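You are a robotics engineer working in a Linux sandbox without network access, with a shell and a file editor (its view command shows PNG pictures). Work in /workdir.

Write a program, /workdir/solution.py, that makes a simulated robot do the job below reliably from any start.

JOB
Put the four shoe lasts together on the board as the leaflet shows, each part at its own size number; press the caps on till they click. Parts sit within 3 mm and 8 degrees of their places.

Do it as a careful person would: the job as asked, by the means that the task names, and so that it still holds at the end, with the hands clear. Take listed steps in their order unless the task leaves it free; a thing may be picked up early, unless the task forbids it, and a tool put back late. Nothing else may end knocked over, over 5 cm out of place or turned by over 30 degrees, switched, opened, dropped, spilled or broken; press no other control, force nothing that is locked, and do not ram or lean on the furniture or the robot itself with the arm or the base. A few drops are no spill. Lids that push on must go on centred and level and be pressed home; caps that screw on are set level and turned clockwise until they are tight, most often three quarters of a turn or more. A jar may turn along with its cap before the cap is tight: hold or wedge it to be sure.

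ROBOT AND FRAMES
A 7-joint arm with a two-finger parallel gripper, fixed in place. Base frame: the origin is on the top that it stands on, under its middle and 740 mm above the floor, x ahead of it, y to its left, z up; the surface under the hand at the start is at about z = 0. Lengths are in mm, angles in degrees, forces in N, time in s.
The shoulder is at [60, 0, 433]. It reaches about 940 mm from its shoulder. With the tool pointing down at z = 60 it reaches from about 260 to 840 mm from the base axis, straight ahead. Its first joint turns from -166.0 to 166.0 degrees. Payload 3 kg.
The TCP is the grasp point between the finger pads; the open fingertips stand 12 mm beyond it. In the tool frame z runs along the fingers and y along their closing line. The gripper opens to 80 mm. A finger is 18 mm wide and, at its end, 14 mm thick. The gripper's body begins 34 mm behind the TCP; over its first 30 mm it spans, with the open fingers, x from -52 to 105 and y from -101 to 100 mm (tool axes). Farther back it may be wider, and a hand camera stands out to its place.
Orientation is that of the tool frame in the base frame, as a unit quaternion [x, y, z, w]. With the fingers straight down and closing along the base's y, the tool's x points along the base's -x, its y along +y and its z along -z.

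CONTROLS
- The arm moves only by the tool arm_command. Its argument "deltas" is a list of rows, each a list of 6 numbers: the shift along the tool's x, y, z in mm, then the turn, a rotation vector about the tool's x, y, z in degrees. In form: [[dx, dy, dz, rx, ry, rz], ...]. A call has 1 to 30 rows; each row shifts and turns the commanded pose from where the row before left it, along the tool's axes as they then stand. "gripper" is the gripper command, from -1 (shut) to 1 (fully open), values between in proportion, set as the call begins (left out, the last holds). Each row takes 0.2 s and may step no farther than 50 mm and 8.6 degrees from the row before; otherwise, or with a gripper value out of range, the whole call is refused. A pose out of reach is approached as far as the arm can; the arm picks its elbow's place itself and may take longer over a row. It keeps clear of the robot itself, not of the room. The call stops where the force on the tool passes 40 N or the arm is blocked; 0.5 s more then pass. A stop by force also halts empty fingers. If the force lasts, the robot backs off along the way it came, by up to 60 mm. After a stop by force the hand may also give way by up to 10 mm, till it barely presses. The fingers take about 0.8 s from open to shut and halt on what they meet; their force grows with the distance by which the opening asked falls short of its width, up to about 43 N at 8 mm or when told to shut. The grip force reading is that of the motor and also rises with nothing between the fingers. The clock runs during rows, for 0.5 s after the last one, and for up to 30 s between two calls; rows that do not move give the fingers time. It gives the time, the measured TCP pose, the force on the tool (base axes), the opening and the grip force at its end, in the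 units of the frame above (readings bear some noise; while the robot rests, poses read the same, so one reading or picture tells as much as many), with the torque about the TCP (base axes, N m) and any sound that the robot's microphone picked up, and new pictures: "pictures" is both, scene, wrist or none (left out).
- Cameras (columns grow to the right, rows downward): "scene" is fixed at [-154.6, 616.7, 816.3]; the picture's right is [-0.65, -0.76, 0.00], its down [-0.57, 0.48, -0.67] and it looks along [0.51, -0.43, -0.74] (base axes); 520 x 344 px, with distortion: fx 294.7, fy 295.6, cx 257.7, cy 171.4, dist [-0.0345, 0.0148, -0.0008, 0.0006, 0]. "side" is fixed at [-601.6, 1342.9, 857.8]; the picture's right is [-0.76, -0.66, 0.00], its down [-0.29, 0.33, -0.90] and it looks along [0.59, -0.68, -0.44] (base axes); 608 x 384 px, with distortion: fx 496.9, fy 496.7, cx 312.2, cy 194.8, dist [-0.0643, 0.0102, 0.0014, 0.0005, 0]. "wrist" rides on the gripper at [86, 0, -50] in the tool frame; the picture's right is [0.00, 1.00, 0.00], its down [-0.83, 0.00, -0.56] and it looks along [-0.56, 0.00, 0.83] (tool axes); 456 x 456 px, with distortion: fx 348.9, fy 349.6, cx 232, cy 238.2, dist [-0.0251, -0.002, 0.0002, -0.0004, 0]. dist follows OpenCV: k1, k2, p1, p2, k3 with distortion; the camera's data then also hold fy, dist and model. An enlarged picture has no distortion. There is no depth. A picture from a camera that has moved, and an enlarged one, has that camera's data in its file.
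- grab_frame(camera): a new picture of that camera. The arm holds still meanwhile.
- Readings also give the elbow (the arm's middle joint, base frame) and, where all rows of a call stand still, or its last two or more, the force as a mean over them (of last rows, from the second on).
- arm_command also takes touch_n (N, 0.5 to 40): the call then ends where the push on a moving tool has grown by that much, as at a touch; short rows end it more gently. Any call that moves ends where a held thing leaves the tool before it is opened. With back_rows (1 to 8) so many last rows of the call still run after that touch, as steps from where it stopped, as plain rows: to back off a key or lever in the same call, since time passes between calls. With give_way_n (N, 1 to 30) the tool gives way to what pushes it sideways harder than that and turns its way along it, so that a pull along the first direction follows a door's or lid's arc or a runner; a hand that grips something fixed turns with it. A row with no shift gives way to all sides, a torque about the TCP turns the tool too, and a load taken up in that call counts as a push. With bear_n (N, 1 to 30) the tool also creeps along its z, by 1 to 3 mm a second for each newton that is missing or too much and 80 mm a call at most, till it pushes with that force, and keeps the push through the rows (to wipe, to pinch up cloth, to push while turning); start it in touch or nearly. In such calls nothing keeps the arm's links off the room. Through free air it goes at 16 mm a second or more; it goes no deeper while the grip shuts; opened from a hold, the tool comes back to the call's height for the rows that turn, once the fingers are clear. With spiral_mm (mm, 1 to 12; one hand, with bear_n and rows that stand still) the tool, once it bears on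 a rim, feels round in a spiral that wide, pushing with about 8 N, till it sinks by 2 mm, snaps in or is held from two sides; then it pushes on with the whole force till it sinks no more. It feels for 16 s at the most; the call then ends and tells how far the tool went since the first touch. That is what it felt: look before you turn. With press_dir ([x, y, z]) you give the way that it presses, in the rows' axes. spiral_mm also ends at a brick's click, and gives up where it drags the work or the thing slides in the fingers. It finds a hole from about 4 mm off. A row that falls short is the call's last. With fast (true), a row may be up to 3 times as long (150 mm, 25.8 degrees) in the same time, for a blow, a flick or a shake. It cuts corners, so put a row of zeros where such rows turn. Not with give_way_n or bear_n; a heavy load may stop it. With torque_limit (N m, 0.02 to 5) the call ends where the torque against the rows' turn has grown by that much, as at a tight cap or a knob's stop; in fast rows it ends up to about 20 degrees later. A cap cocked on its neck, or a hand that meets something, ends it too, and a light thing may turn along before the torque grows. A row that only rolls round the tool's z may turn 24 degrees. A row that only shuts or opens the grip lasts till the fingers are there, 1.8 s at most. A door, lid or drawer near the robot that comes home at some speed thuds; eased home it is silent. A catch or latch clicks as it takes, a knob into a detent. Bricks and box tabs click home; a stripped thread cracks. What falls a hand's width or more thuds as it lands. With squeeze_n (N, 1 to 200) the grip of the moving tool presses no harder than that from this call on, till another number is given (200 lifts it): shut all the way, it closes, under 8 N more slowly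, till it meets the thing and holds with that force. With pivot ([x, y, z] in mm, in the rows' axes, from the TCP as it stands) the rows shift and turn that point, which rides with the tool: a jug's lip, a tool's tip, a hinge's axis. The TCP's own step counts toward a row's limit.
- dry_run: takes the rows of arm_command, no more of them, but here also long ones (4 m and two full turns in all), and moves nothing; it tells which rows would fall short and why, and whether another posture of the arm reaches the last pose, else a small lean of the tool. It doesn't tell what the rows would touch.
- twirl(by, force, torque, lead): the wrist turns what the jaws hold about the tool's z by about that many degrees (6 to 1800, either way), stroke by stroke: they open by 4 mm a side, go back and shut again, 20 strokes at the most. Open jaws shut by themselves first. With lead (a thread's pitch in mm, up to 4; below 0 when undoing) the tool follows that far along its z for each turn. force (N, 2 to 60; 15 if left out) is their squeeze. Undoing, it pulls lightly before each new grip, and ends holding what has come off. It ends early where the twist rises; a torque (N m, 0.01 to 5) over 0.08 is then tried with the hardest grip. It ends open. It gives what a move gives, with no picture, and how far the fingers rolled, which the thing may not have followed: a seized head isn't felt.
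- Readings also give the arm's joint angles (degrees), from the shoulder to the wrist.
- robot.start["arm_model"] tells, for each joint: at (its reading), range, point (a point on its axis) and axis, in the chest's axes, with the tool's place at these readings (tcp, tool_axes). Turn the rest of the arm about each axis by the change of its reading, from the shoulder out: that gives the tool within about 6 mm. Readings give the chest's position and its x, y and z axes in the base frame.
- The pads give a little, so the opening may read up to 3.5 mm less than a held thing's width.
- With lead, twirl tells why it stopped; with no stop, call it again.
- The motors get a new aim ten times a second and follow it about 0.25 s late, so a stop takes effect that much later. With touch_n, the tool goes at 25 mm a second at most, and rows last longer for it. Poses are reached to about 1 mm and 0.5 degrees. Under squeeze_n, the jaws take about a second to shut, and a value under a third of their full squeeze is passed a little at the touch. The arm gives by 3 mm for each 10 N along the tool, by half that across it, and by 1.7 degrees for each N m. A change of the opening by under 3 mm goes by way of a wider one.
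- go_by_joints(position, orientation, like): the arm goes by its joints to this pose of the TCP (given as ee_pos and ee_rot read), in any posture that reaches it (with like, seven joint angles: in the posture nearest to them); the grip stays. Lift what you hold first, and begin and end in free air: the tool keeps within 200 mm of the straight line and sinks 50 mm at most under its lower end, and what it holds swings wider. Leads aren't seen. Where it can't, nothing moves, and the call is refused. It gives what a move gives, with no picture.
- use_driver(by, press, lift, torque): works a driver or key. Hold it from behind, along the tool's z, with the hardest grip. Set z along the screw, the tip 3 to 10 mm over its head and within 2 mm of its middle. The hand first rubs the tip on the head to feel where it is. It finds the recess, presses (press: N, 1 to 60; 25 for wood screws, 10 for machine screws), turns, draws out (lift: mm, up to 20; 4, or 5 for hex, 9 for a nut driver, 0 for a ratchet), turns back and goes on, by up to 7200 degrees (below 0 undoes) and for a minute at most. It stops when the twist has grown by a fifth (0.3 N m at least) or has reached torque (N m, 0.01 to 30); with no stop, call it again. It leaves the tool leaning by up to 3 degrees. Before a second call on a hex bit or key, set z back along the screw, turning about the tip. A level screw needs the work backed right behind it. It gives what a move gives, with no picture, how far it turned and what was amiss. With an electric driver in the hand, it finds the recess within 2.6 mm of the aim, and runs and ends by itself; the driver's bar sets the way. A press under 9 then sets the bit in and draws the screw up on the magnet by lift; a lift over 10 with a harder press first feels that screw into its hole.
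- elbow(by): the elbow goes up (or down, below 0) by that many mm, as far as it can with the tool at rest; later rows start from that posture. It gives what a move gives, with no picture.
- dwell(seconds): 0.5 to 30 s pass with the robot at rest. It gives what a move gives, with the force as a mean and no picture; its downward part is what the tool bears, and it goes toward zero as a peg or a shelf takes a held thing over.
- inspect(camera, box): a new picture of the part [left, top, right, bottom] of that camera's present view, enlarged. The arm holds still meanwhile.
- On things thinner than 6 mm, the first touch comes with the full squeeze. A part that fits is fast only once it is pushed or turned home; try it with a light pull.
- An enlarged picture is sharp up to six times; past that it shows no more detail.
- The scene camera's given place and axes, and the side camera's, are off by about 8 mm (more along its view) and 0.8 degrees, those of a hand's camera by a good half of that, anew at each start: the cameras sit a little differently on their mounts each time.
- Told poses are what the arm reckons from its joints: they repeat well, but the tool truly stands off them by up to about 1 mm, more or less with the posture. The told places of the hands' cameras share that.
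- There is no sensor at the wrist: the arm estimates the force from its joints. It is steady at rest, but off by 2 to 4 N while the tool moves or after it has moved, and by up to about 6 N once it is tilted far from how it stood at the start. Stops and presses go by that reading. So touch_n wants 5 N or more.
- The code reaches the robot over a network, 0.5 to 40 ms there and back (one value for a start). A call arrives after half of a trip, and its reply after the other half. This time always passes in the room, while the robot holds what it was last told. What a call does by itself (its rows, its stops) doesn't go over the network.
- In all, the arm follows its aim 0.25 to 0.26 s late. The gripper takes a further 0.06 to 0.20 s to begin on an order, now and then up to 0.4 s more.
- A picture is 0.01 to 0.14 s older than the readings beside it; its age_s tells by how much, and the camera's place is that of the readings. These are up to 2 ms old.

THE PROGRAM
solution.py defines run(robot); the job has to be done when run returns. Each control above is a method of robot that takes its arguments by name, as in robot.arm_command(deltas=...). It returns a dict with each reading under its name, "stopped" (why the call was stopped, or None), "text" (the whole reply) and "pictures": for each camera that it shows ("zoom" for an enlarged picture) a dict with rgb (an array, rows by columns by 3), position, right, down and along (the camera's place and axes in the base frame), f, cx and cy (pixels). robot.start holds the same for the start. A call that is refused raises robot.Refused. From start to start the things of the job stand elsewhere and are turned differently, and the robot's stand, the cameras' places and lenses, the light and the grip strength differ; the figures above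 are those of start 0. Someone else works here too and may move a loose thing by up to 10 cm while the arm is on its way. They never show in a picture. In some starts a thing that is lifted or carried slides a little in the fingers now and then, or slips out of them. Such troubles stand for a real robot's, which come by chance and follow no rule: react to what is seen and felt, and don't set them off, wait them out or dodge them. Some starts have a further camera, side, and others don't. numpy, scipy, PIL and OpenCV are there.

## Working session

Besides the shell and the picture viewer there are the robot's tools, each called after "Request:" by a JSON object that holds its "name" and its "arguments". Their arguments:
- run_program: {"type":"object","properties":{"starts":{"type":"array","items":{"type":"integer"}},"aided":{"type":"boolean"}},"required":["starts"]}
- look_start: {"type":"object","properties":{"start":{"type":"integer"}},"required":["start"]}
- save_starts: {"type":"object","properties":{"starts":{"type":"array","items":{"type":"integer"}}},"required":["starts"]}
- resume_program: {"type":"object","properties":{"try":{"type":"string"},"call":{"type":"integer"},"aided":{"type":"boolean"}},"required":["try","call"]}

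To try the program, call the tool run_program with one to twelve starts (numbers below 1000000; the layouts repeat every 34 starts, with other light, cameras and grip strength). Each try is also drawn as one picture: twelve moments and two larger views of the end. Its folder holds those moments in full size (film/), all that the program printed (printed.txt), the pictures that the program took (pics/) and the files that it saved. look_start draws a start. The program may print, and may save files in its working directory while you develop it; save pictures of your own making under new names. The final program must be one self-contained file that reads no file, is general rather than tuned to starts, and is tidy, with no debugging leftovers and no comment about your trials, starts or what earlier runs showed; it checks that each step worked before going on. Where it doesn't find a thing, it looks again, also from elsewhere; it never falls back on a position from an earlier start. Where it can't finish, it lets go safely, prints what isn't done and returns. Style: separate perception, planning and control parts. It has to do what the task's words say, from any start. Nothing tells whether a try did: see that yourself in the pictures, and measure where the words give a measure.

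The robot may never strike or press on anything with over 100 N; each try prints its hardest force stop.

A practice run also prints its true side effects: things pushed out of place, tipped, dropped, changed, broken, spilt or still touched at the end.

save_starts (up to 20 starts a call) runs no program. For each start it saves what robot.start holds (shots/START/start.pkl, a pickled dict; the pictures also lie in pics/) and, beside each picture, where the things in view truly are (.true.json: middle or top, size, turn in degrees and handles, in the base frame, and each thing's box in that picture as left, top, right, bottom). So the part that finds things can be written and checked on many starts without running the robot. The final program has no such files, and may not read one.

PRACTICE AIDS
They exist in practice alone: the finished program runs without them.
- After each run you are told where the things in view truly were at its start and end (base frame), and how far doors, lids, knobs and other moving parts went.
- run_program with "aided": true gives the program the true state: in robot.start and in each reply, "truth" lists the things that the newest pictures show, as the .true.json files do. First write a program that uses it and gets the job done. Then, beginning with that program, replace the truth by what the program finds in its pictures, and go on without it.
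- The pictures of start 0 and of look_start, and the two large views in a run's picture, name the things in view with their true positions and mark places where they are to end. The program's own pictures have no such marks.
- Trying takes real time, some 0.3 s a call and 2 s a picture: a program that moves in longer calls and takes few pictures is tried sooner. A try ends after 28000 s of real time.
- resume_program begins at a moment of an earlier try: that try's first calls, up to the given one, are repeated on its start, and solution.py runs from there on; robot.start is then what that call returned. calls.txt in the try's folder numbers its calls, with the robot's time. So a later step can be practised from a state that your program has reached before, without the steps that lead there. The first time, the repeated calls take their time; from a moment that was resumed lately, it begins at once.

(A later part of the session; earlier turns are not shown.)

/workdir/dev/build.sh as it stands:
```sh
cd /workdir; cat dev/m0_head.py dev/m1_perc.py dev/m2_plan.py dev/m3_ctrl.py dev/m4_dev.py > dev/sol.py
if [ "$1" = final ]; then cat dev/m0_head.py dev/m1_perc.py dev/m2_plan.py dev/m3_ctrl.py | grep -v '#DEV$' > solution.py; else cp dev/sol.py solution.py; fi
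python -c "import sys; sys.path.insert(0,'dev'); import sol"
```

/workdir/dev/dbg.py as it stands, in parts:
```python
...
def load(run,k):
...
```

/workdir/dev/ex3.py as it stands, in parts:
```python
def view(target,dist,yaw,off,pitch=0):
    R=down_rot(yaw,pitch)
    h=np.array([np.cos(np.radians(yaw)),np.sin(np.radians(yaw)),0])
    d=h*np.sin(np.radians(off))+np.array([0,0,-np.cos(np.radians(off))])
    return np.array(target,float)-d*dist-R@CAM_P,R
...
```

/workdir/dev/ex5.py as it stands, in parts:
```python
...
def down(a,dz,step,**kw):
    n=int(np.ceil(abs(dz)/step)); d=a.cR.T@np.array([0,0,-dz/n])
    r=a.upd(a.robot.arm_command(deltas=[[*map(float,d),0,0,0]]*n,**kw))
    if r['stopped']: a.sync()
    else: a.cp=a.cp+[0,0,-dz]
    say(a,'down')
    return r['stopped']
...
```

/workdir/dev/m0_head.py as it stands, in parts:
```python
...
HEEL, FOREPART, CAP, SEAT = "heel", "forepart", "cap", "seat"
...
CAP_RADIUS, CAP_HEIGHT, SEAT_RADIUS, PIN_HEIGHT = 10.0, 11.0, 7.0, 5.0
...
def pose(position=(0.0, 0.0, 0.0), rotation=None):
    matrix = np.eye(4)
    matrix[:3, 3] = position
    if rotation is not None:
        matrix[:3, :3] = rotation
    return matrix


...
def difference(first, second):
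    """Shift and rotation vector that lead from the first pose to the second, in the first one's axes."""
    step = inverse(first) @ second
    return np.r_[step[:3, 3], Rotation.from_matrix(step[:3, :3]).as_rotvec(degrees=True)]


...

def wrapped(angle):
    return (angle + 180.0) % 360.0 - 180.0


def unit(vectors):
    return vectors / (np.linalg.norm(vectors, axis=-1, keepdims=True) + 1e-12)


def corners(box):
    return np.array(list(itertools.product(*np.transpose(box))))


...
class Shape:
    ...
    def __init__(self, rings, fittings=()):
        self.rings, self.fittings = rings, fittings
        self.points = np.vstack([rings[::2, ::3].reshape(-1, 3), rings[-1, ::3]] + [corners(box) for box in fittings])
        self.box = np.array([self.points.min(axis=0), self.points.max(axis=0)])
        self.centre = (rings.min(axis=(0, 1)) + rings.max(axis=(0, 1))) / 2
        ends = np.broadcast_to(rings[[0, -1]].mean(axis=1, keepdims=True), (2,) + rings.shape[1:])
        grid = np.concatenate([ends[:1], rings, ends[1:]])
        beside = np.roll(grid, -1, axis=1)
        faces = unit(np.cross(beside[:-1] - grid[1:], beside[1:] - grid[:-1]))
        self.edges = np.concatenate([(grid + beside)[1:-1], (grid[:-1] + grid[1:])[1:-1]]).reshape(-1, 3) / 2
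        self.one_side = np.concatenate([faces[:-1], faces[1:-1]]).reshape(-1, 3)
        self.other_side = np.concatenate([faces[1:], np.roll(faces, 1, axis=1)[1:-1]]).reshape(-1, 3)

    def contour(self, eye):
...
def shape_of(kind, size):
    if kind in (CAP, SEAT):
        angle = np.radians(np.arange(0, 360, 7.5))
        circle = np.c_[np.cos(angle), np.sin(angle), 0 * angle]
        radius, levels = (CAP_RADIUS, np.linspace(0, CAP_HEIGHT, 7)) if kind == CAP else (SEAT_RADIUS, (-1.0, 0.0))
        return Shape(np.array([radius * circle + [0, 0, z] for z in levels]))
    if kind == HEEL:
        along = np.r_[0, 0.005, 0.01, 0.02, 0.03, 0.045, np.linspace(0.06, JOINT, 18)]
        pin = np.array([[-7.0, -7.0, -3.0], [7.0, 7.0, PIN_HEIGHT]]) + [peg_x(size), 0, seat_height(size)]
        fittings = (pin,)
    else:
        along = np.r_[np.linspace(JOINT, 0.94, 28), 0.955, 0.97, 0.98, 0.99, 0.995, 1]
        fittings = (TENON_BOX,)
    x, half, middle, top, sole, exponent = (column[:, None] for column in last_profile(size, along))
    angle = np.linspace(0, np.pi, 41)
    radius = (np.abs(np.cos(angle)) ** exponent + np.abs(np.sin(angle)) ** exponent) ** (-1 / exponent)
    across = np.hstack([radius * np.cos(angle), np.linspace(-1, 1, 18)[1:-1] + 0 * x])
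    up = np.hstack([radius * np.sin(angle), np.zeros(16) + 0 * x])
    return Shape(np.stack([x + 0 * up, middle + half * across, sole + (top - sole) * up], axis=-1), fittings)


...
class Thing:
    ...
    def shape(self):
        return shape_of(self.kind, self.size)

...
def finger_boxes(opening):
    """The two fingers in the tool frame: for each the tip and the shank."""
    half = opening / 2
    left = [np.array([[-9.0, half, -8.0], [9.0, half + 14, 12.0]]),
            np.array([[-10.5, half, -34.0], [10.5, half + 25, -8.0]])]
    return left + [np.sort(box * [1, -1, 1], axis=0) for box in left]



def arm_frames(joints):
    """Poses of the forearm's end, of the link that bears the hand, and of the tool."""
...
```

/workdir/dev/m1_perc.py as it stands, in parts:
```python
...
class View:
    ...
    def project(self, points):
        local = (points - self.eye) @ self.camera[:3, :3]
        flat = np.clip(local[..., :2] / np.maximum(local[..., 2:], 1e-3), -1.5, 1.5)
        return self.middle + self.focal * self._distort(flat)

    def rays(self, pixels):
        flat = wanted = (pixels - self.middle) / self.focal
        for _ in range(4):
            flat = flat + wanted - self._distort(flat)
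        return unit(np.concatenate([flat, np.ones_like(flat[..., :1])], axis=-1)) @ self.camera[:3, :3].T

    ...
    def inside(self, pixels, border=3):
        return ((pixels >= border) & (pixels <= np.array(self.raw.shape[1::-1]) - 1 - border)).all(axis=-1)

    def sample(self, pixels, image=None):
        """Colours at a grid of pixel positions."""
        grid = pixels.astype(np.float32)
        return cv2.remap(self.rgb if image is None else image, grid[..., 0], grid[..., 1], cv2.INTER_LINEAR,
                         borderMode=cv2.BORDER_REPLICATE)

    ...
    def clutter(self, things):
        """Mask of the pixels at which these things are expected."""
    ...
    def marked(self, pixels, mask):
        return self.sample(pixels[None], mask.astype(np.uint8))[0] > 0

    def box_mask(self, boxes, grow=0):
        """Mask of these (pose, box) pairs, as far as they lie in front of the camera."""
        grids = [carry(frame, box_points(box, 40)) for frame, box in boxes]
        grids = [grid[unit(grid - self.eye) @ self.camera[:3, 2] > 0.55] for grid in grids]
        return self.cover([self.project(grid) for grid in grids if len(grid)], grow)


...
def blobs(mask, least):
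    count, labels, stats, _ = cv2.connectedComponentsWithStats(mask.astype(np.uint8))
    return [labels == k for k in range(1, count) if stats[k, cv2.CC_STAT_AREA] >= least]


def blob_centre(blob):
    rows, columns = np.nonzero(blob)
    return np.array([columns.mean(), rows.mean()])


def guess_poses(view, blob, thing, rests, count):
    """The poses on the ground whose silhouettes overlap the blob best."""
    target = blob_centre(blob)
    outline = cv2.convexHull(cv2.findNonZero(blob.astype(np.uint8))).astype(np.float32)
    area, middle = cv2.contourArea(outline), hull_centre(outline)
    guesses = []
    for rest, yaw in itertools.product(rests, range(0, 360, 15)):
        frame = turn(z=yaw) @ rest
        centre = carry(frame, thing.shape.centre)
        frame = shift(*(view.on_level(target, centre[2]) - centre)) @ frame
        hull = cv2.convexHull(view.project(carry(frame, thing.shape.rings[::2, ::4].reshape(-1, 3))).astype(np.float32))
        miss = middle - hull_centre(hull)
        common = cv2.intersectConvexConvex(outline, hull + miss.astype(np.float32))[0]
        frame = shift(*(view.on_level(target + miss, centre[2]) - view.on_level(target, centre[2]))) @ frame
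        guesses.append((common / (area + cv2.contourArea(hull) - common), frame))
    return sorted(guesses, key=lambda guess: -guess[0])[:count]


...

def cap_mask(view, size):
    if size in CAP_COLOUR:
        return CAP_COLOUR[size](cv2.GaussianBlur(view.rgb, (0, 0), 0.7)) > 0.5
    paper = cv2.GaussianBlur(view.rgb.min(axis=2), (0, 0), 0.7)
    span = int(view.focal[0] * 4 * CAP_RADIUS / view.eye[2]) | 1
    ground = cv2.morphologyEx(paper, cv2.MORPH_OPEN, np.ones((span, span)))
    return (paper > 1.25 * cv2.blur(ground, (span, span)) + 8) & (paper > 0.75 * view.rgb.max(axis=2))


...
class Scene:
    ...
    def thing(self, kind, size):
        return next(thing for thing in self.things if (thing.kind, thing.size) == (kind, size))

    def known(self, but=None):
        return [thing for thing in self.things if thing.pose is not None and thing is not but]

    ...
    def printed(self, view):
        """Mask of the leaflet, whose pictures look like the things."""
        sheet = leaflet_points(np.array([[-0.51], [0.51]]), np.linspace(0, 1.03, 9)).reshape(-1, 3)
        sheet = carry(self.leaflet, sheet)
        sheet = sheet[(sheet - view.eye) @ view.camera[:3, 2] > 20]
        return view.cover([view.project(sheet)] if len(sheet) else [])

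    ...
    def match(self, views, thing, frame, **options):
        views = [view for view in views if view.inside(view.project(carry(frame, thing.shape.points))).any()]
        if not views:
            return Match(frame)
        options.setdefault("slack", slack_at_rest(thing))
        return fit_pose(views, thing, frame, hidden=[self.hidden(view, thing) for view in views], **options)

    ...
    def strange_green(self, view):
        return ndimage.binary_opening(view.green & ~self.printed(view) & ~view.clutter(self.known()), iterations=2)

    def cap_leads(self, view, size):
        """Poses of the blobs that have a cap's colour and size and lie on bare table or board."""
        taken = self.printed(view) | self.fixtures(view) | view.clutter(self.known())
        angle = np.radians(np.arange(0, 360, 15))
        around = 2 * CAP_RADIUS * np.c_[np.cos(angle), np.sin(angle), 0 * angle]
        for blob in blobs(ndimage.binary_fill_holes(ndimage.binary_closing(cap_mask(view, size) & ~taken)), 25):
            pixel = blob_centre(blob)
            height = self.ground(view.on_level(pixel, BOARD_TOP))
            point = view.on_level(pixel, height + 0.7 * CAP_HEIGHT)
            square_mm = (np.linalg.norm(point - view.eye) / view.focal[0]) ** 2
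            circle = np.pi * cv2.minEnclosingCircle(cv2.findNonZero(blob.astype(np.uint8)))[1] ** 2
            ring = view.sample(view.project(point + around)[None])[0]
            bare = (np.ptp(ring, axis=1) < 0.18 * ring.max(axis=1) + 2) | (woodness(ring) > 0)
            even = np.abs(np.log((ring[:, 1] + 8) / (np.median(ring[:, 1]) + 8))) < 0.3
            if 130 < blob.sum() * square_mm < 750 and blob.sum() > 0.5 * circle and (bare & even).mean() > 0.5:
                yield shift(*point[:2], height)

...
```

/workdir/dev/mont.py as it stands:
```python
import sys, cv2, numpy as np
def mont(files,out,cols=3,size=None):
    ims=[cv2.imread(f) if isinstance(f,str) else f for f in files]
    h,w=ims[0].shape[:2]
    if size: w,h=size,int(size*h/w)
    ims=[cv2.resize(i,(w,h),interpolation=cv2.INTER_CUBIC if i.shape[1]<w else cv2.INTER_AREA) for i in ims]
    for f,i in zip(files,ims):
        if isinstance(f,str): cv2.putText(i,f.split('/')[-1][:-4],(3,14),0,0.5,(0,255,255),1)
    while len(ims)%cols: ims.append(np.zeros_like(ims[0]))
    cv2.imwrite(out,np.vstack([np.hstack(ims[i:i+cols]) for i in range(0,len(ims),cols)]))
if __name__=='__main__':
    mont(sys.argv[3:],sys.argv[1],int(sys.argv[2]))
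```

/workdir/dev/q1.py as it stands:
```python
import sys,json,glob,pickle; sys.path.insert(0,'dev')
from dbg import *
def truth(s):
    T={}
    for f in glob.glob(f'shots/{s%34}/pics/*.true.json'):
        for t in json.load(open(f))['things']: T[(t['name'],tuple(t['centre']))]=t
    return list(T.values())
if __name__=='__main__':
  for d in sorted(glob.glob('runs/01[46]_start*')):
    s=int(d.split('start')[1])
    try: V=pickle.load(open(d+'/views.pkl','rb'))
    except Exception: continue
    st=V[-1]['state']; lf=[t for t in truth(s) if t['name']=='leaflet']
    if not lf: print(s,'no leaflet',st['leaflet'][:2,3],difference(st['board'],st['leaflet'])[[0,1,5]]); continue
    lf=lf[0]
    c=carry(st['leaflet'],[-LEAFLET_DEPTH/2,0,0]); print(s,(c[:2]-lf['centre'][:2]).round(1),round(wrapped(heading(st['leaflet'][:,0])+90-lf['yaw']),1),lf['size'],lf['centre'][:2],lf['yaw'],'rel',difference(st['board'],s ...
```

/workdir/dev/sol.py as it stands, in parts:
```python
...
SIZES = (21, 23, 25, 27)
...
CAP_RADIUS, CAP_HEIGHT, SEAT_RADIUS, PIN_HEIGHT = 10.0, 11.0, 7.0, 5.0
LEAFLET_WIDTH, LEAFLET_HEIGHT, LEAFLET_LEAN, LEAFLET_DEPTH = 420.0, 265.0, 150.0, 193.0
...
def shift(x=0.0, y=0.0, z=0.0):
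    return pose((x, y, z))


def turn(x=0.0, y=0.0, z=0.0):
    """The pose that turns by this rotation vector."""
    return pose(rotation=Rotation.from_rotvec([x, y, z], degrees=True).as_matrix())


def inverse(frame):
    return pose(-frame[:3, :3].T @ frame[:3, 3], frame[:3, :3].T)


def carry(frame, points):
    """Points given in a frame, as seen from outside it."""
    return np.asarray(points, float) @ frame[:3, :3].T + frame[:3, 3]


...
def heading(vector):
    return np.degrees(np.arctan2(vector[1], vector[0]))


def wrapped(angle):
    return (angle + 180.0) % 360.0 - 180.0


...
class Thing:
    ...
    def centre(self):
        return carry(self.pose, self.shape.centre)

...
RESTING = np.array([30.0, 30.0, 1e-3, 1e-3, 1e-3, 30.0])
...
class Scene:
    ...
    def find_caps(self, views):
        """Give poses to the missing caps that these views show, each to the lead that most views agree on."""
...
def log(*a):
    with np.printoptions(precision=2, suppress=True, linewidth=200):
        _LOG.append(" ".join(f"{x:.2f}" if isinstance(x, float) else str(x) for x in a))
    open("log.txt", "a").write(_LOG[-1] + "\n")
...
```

View /workdir/pics/a.png

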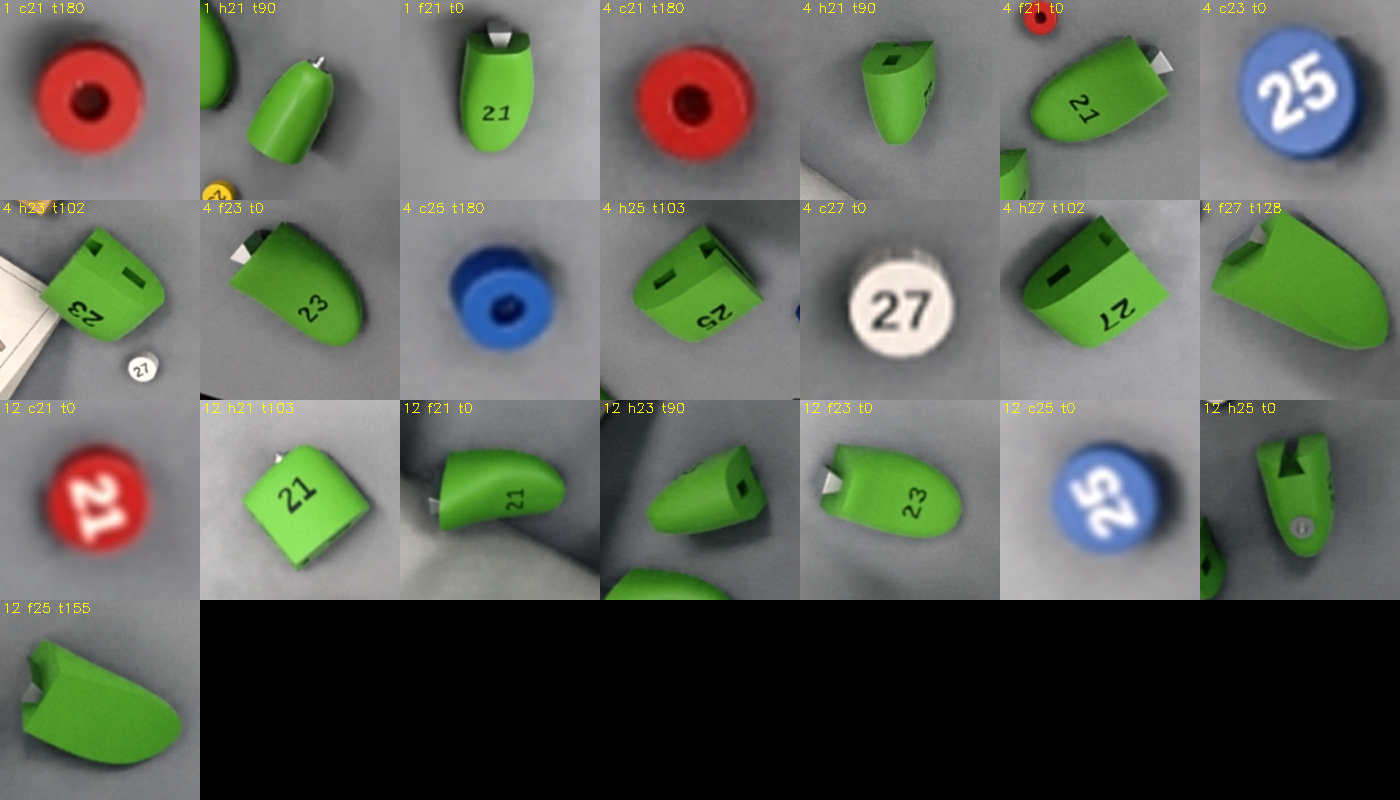

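```bash
cd /workdir; cat > dev/q4.py <<'E'
import sys; sys.path.insert(0,'dev')
from q1 import *
import matplotlib; matplotlib.use('Agg'); import matplotlib.pyplot as plt
E
python -c "import matplotlib" 2>&1; cat > dev/q4.py <<'E'
import sys; sys.path.insert(0,'dev')
from q1 import *
im=np.full((700,1500,3),255,np.uint8); col={'heel block':(0,0,255),'last forepart':(0,150,0),'size cap':(255,0,0)}
def P1(p): return (int(375-p[1]*.45),int(560-p[0]*.6*.75-100))
def P2(p): return (int(1125+p[1]*.55),int(200+p[0]*.55))
near=[]
for s in range(34):
    T=truth(s); lf=[t for t in T if t['name']=='leaflet']
    F=None
    if lf: F=shift(*lf[0]['centre'][:2])@turn(z=lf[0]['yaw']-90)@shift(x=LEAFLET_DEPTH/2)
    for t in T:
        if t['name']=='leaflet': continue
        B=carry(shift(*t['centre'][:2])@turn(z=t['yaw']),np.array([[1,1,0],[1,-1,0],[-1,-1,0],[-1,1,0]])*np.array(t['size'])/2)
        cv2.polylines(im,[np.array([P1(p) for p in B])],True,col[t['name']])
        if F is not None:
            L=carry(inverse(F),B); cv2.polylines(im,[np.array([P2(p) for p in L])],True,col[t['name']])
            c=L.mean(0)
            if c[0]<20 and abs(c[1])<330: near.append((s,t['name'][:4],c[0].round(),(abs(c[1])-210).round(),round(wrapped(t['yaw']-heading(F[:,0])))))
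cv2.rectangle(im,P1((-200,-135)),P1((140,215)),(0,0,0)); cv2.rectangle(im,P2((0,-210)),P2((-193,210)),(0,0,0))
cv2.imwrite('pics/a.png',im); print([tuple(map(lambda x:x if isinstance(x,str) else int(x),n)) for n in near])
E
python dev/q4.py
```

```text
Traceback (most recent call last):
  File "<string>", line 1, in <module>
    import matplotlib
ModuleNotFoundError: No module named 'matplotlib'
[(1, 'size', -88, 85, -41), (2, 'heel', -59, 83, 71), (3, 'size', -7, 97, -129), (3, 'size', -29, 85, 168), (3, 'size', -54, 39, 17), (3, 'size', -104, 93, -91), (6, 'size', -104, 106, -68), (9, 'last', 12, 117, 111), (10, 'size', -56, 112, -75), (11, 'last', -50, 88, -95), (11, 'size', -68, 103, 9), (12, 'size', -27, 65, 175), (14, 'size', 10, 45, -15), (16, 'size', 20, 68, -57), (17, 'heel', -57, 88, -32), (20, 'last', -104, 71, 106), (22, 'size', -46, 68, 107), (22, 'size', -38, 108, -8), (23, 'last', -79, 118, -125), (24, 'last', -46, 99, 164), (25, 'size', 11, 102, 60), (26, 'heel', 2, 89, -84), (26, 'size', -82, 39, -60), (27, 'size', 6, 104, -73), (27, 'size', 10, 58, -179), (30, 'last', -37, 95, -121), (31, 'last', -6, 100, -141), (33, 'size', -21, 51, 97), (33, 'size', -76, 66, -6)]
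```

View /workdir/pics/a.png

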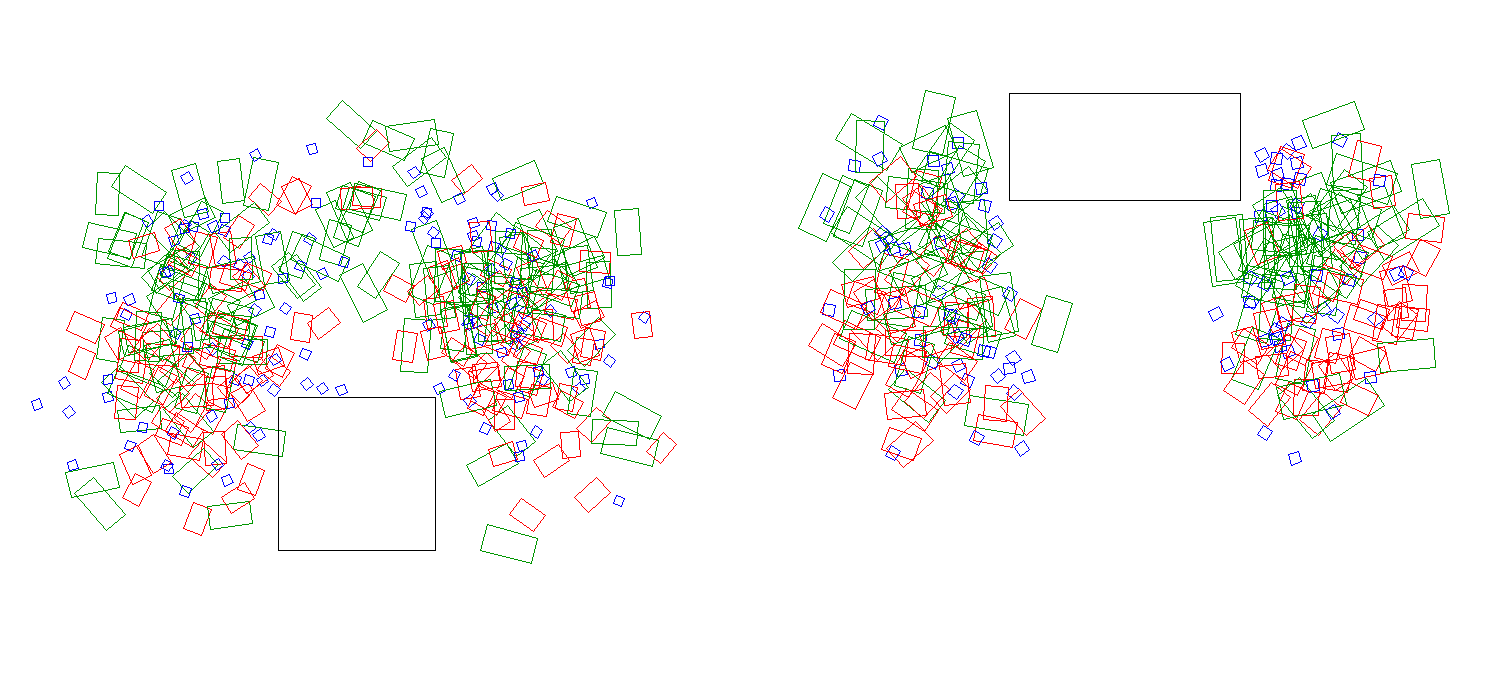

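```bash
cd /workdir; mkdir -p dev/old2; cp dev/m[0-4]*.py dev/old2/; python - <<'E'
import re
p='dev/m0_head.py'; s=open(p).read()
s=s.replace('''        self.centre = (rings.min(axis=(0, 1)) + rings.max(axis=(0, 1))) / 2
        ends = np.broadcast_to(rings[[0, -1]].mean(axis=1, keepdims=True), (2,) + rings.shape[1:])
''','''        self.centre = (rings.min(axis=(0, 1)) + rings.max(axis=(0, 1))) / 2
        ends = np.broadcast_to(rings[[0, -1]].mean(axis=1, keepdims=True), (2,) + rings.shape[1:])
        lids = [ends + share * (rings[[0, -1]] - ends) for share in (0.2, 0.5, 0.8)]
        self.skin = np.vstack([np.concatenate([rings] + lids).reshape(-1, 3)] + [corners(box) for box in fittings])
        hull = ConvexHull(np.concatenate([rings[:-1:2], rings[-1:]])[:, ::2].reshape(-1, 3))
        wedges = hull.points[hull.simplices] - self.centre
        self.hull = hull.points[hull.vertices]
        self.mass = self.centre + np.average(wedges.sum(axis=1) / 4, axis=0, weights=np.abs(np.linalg.det(wedges)))
''')
s=s.replace('''def wrapped(angle):''','''def tilt_of(frame):
    return np.degrees(np.arccos(np.clip(frame[2, 2], -1, 1)))


def levelling(down):
    """The shortest turn that brings this direction straight down."""
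    axis = np.cross(down, [0, 0, -1.0])
    return turn(*unit(axis + [1e-9, 0, 0]) * np.degrees(np.arctan2(np.linalg.norm(axis), -down[2])))


def wrapped(angle):''')
s=s.replace('''    return left + [np.sort(box * [1, -1, 1], axis=0) for box in left]



''','''    return left + [np.sort(box * [1, -1, 1], axis=0) for box in left]


''')
open(p,'w').write(s)

p='dev/m1_perc.py'; s=open(p).read()
a=s.index('def guess_poses('); b=s.index('def cap_mask(')
s=s[:a]+'''def tangent_planes(view, blob, unsure):
    """Planes through the eye that touch a blob where it is not cut short: rows of outward normal and offset."""
    outward = circle(36)[:, :2]
    pixels = cv2.findNonZero(blob.astype(np.uint8))[:, 0]
    touch = pixels[(pixels @ outward.T).argmax(axis=0)] + 0.5 * outward
    normals = unit(np.cross(view.rays(touch + outward[:, ::-1] * [-1, 1]), view.rays(touch)))
    return np.c_[normals, normals @ view.eye][view.inside(touch) & ~view.marked(touch + 2 * outward, unsure)]


@lru_cache(maxsize=None)
def attitudes(upright):
    """Rotations in even steps: all upright ones, or all there are."""
    if upright:
        return np.array([turn(z=yaw)[:3, :3] for yaw in range(0, 360, 10)])
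    downs = [turn(z=side)[:3, :3] @ turn(y=tilt)[:3, 2] for tilt in range(0, 181, 15)
             for side in np.linspace(0, 360, 4 * round(5 * np.sin(np.radians(tilt))) or 1, endpoint=False)]
    return np.array([(turn(z=yaw) @ levelling(down))[:3, :3] for down in downs for yaw in range(0, 360, 15)])


def guess_poses(planes, shape, ground, upright):
    """Poses on the ground that fit between the planes, each with its misfit (mm): the best first, no two alike."""
    rotations = attitudes(upright)
    firmness = 1e3 if upright else 1.0
    normals = np.vstack([planes[:, :3], [0, 0, -1]])
    weights = np.r_[np.ones(len(planes)), firmness]
    extents = np.array([(rotations @ point) @ normals.T for point in shape.hull], np.float32).max(axis=0)
    wanted = (np.r_[planes[:, 3], -ground] - extents) * weights
    places = np.linalg.lstsq(normals * weights[:, None], wanted.T, rcond=None)[0].T
    misfits = np.abs(places @ normals.T * weights - wanted).mean(axis=1)
    given = []
    for best in misfits.argsort():
        if all(np.trace(rotations[best].T @ other) < 2.7 for other in given):
            given.append(rotations[best])
            yield misfits[best], pose(places[best], rotations[best])


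def shows_number(view, end):
    """Whether the end of a cap that has this pose bears the number; the other end is plain round its hole."""
    rings = np.array([5.6, 6.4, 7.2])[:, None, None] * circle(48)
    colours = view.sample(view.project(carry(end, rings))).reshape(-1, 3)
    dark, light = np.percentile(colours, [6, 94], axis=0)
    return (light - dark).max() / light.max()


'''+s[b:]
s=s.replace('''        angle = np.radians(np.arange(0, 360, 15))
        around = 2 * CAP_RADIUS * np.c_[np.cos(angle), np.sin(angle), 0 * angle]
''','''        around = 2 * CAP_RADIUS * circle(24)
''').replace("circle = np.pi * cv2.minEnclosingCircle","disc = np.pi * cv2.minEnclosingCircle").replace("blob.sum() > 0.5 * circle","blob.sum() > 0.5 * disc")
open(p,'w').write(s)
p='dev/m0_head.py'; s=open(p).read()
s=s.replace('''def corners(box):''','''def circle(count):
    angle = np.linspace(0, 2 * np.pi, count, endpoint=False)
    return np.c_[np.cos(angle), np.sin(angle), 0 * angle]


def corners(box):''')
s=s.replace('''        angle = np.radians(np.arange(0, 360, 7.5))
        circle = np.c_[np.cos(angle), np.sin(angle), 0 * angle]
''','').replace("radius * circle + [0, 0, z]","radius * circle(48) + [0, 0, z]")
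open(p,'w').write(s)
E
sh dev/build.sh
cat > dev/q5.py <<'E'
import sys; sys.path.insert(0,'dev')
from dbg import *
FREE=np.full(6,30.)
print(len(attitudes(False)),[len(shape_of(k,25).hull) for k in (HEEL,FOREPART,CAP)],shape_of(HEEL,21).mass,shape_of(FOREPART,21).mass)
for run in ('017_start1','017_start4','017_start12'):
    for d in pickle.load(open(f'runs/{run}/drops.pkl','rb')):
        nm={HEEL: "heel block", FOREPART: "last forepart", CAP: "size cap"}[d['kind']]
        t=min([t for t in d['truths'][-1] if t['name']==nm],key=lambda t:np.linalg.norm(np.array(t['centre'][:2])-d['spot'][:2]))
        L=[load(run,k) for k in d['views']]; V=[l[0] for l in L]; sc=L[0][1]; th=sc.thing(d['kind'],d['size']); c=np.array(t['centre'])
        if d['kind']==CAP: continue
        t0=time.time(); pl=[]; up=[]
        for v in V:
            uns=sc.printed(v)|v.clutter(sc.known())|v.box_mask(v.fingers,3)
            B=blobs(sc.strange_green(v),120); px=v.project(c)
            if not B or not v.inside(px): continue
            b=min(B,key=lambda b:np.linalg.norm(blob_centre(b)-px)); pl.append(tangent_planes(v,b,uns))
            if len(pl[-1])>12: up.append(max(sc.match([v],th,f).support for m,f in itertools.islice(guess_poses(pl[-1],th.shape,0,True),2)))
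        G=list(itertools.islice(guess_poses(np.vstack(pl),th.shape,0,False),8)); t1=time.time()
        M=sorted([(sc.match(V,th,f,slack=FREE,reaches=(6,4,2,1.5,1.5)),m,i) for i,(m,f) in enumerate(G)],key=lambda x:-x[0].support)
        b=M[0][0]; alt=[m for m in M if np.linalg.norm(difference(b.pose,m[0].pose)[3:])>25]
        print(run[9:],th,'true',t['tilt'],'got %.0f'%tilt_of(b.pose),'sup %.2f mis %.1f rank %d'%(b.support,M[0][1],M[0][2]),'alt %.2f'%(alt[0][0].support if alt else 0),'low %.1f'%carry(b.pose,th.shape.skin)[:,2].min(),[len(p) for p in pl],'up',np.array(up),'%.1f %.1f'%(t1-t0,time.time()-t1))
E
python dev/q5.py
```

```text
3600 [237, 222, 48] [-25.05  -0.    23.85] [31.83 -1.21 16.38]
1 heel 21 true 90 got 91 sup 0.95 mis 0.5 rank 0 alt 0.79 low -0.3 [36, 36, 32] up [0.78 0.92 0.69] 0.8 0.2
1 forepart 21 true 0 got 1 sup 0.97 mis 2.8 rank 4 alt 0.56 low -0.9 [36, 36, 36] up [0.98 0.92 0.98] 0.3 0.2
4 heel 21 true 90 got 90 sup 0.97 mis 0.4 rank 0 alt 0.86 low -1.4 [36, 36, 36] up [0.87 0.91 0.79] 0.4 0.2
4 forepart 21 true 0 got 0 sup 0.97 mis 0.5 rank 0 alt 0.58 low -2.0 [36, 36, 36] up [0.98 0.98 0.95] 0.6 0.3
4 heel 23 true 102 got 102 sup 0.97 mis 1.3 rank 0 alt 0.69 low -2.4 [31, 34, 33] up [0.53 0.5  0.43] 0.4 0.3
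4 forepart 23 true 0 got 0 sup 0.94 mis 1.6 rank 0 alt 0.59 low -1.5 [36, 36, 36] up [0.89 0.98 0.93] 0.4 0.3
4 heel 25 true 103 got 101 sup 0.94 mis 0.9 rank 0 alt 0.63 low -2.6 [36, 36, 36] up [0.54 0.4  0.37] 0.8 0.3
4 heel 27 true 102 got 102 sup 0.96 mis 1.2 rank 0 alt 0.61 low -3.6 [36, 36, 36] up [0.44 0.38 0.37] 0.4 0.3
4 forepart 27 true 128 got 128 sup 0.95 mis 2.7 rank 2 alt 0.45 low -1.7 [36, 36, 36] up [0.69 0.48 0.38] 0.6 0.2
12 heel 21 true 103 got 101 sup 0.89 mis 1.1 rank 1 alt 0.76 low -1.8 [36, 36, 36] up [0.45 0.66 0.53] 0.4 0.2
12 forepart 21 true 0 got 2 sup 0.89 mis 2.7 rank 2 alt 0.56 low -2.3 [36, 36, 36] up [0.98 0.88 0.94] 0.3 0.2
12 heel 23 true 90 got 90 sup 0.94 mis 0.8 rank 0 alt 0.72 low -0.1 [36, 36, 36] up [0.88 0.75 0.85] 0.5 0.2
12 forepart 23 true 0 got 0 sup 0.97 mis 1.4 rank 0 alt 0.66 low -1.3 [36, 36, 36] up [0.99 0.97 0.96] 0.3 0.2
12 heel 25 true 0 got 1 sup 0.93 mis 0.8 rank 0 alt 0.72 low -0.5 [36, 36, 36] up [0.98 0.95 0.95] 0.4 0.2
12 forepart 25 true 155 got 155 sup 0.96 mis 3.1 rank 2 alt 0.49 low -0.7 [36, 36, 36] up [0.29 0.47 0.42] 0.3 0.2
```

```bash
cd /workdir; cat > dev/q6.py <<'E'
import sys,glob; sys.path.insert(0,'dev')
from dbg import *
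FREE=np.full(6,30.)
for run in ('017_start1','017_start4','017_start12'):
    for d in pickle.load(open(f'runs/{run}/drops.pkl','rb')):
        if d['kind']!=CAP: continue
        L=[load(run,k) for k in d['views']]; V=[l[0] for l in L]; sc=L[0][1]; th=sc.thing(d['kind'],d['size'])
        sc.find_caps(V)
        if th.pose is None: print(run,th,'none'); continue
        t=min(d['truths'][-1],key=lambda t:np.linalg.norm(np.array(t['centre'])-th.centre))
        pl=[]
        for v in V:
            B=blobs(ndimage.binary_fill_holes(ndimage.binary_closing(cap_mask(v,th.size))),25); px=v.project(th.centre)
            if not B or not v.inside(px): continue
            b=min(B,key=lambda b:np.linalg.norm(blob_centre(b)-px)); pl.append(tangent_planes(v,b,v.box_mask(v.fingers,3)))
        G=list(itertools.islice(guess_poses(np.vstack(pl),th.shape,0,False),10))
        M=sorted([(sc.match(V,th,f,slack=FREE,reaches=(3,2,1.5,1.5)),m,i) for i,(m,f) in enumerate(G)],key=lambda x:-x[0].support)
        side=[sc.match(V,th,shift(*th.centre[:2],10)@turn(z=y)@turn(y=90)@shift(z=-5.5),slack=RESTING,reaches=(3,2,1.5,1.5)).support for y in range(0,180,30)]
        print(run[9:],th,t['tilt'],np.array([shows_number(v,sc.match([v],th,th.pose).pose@shift(z=CAP_HEIGHT)) for v in V]),'free %.0f %.2f'%(tilt_of(M[0][0].pose),M[0][0].support),'flat %.2f side %.2f'%(sc.match(V,th,th.pose).support,max(side)))
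out={s:[] for s in SIZES}
for run in sorted(glob.glob('runs/01[46]_start*')):
    run=run[5:]; L=open(f'runs/{run}/log.txt').read().split('\n')
    for i,l in enumerate(L):
        if l.startswith('take cap') and '[view' in L[i+1]:
            k=int(L[i+1].split()[1])
            try: v,sc,_=load(run,k)
            except Exception: continue
            th=sc.thing(CAP,int(l.split()[2])); m=sc.match([v],th,th.pose)
            if m.support>.5: out[th.size].append(shows_number(v,m.pose@shift(z=CAP_HEIGHT)))
for s in out: print(s,np.sort(out[s]))
E
python dev/q6.py
```

```text
1 cap 21 180 [0.04 0.02 0.05] free 176 0.95 flat 0.94 side 0.61
4 cap 21 180 [0.04 0.04 0.04] free 7 0.97 flat 0.94 side 0.66
4 cap 23 180 [0.28 0.09 0.04] free 144 0.96 flat 0.94 side 0.89
4 cap 25 180 [0.04 0.13 0.06] free 177 0.97 flat 0.96 side 0.60
4 cap 27 0 [0.39 0.34 0.5 ] free 17 0.73 flat 0.69 side 0.55
12 cap 21 0 [0.55 0.39 0.51] free 6 0.93 flat 0.94 side 0.66
12 cap 25 0 [0.51 0.71 0.43] free 44 0.75 flat 0.78 side 0.56
21 [0.46 0.47 0.48 0.5  0.57 0.6  0.65 0.66 0.67 0.68 0.69 0.72]
23 [0.48 0.49 0.54 0.58 0.59 0.63 0.64 0.65 0.67 0.68 0.68 0.69 0.71]
25 [0.64 0.68 0.73 0.73 0.77 0.78 0.78 0.78 0.82 0.85 0.88 0.91]
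27 [0.34 0.37 0.42 0.45 0.45 0.48 0.51 0.52 0.52 0.56 0.56 0.57 0.63]
```

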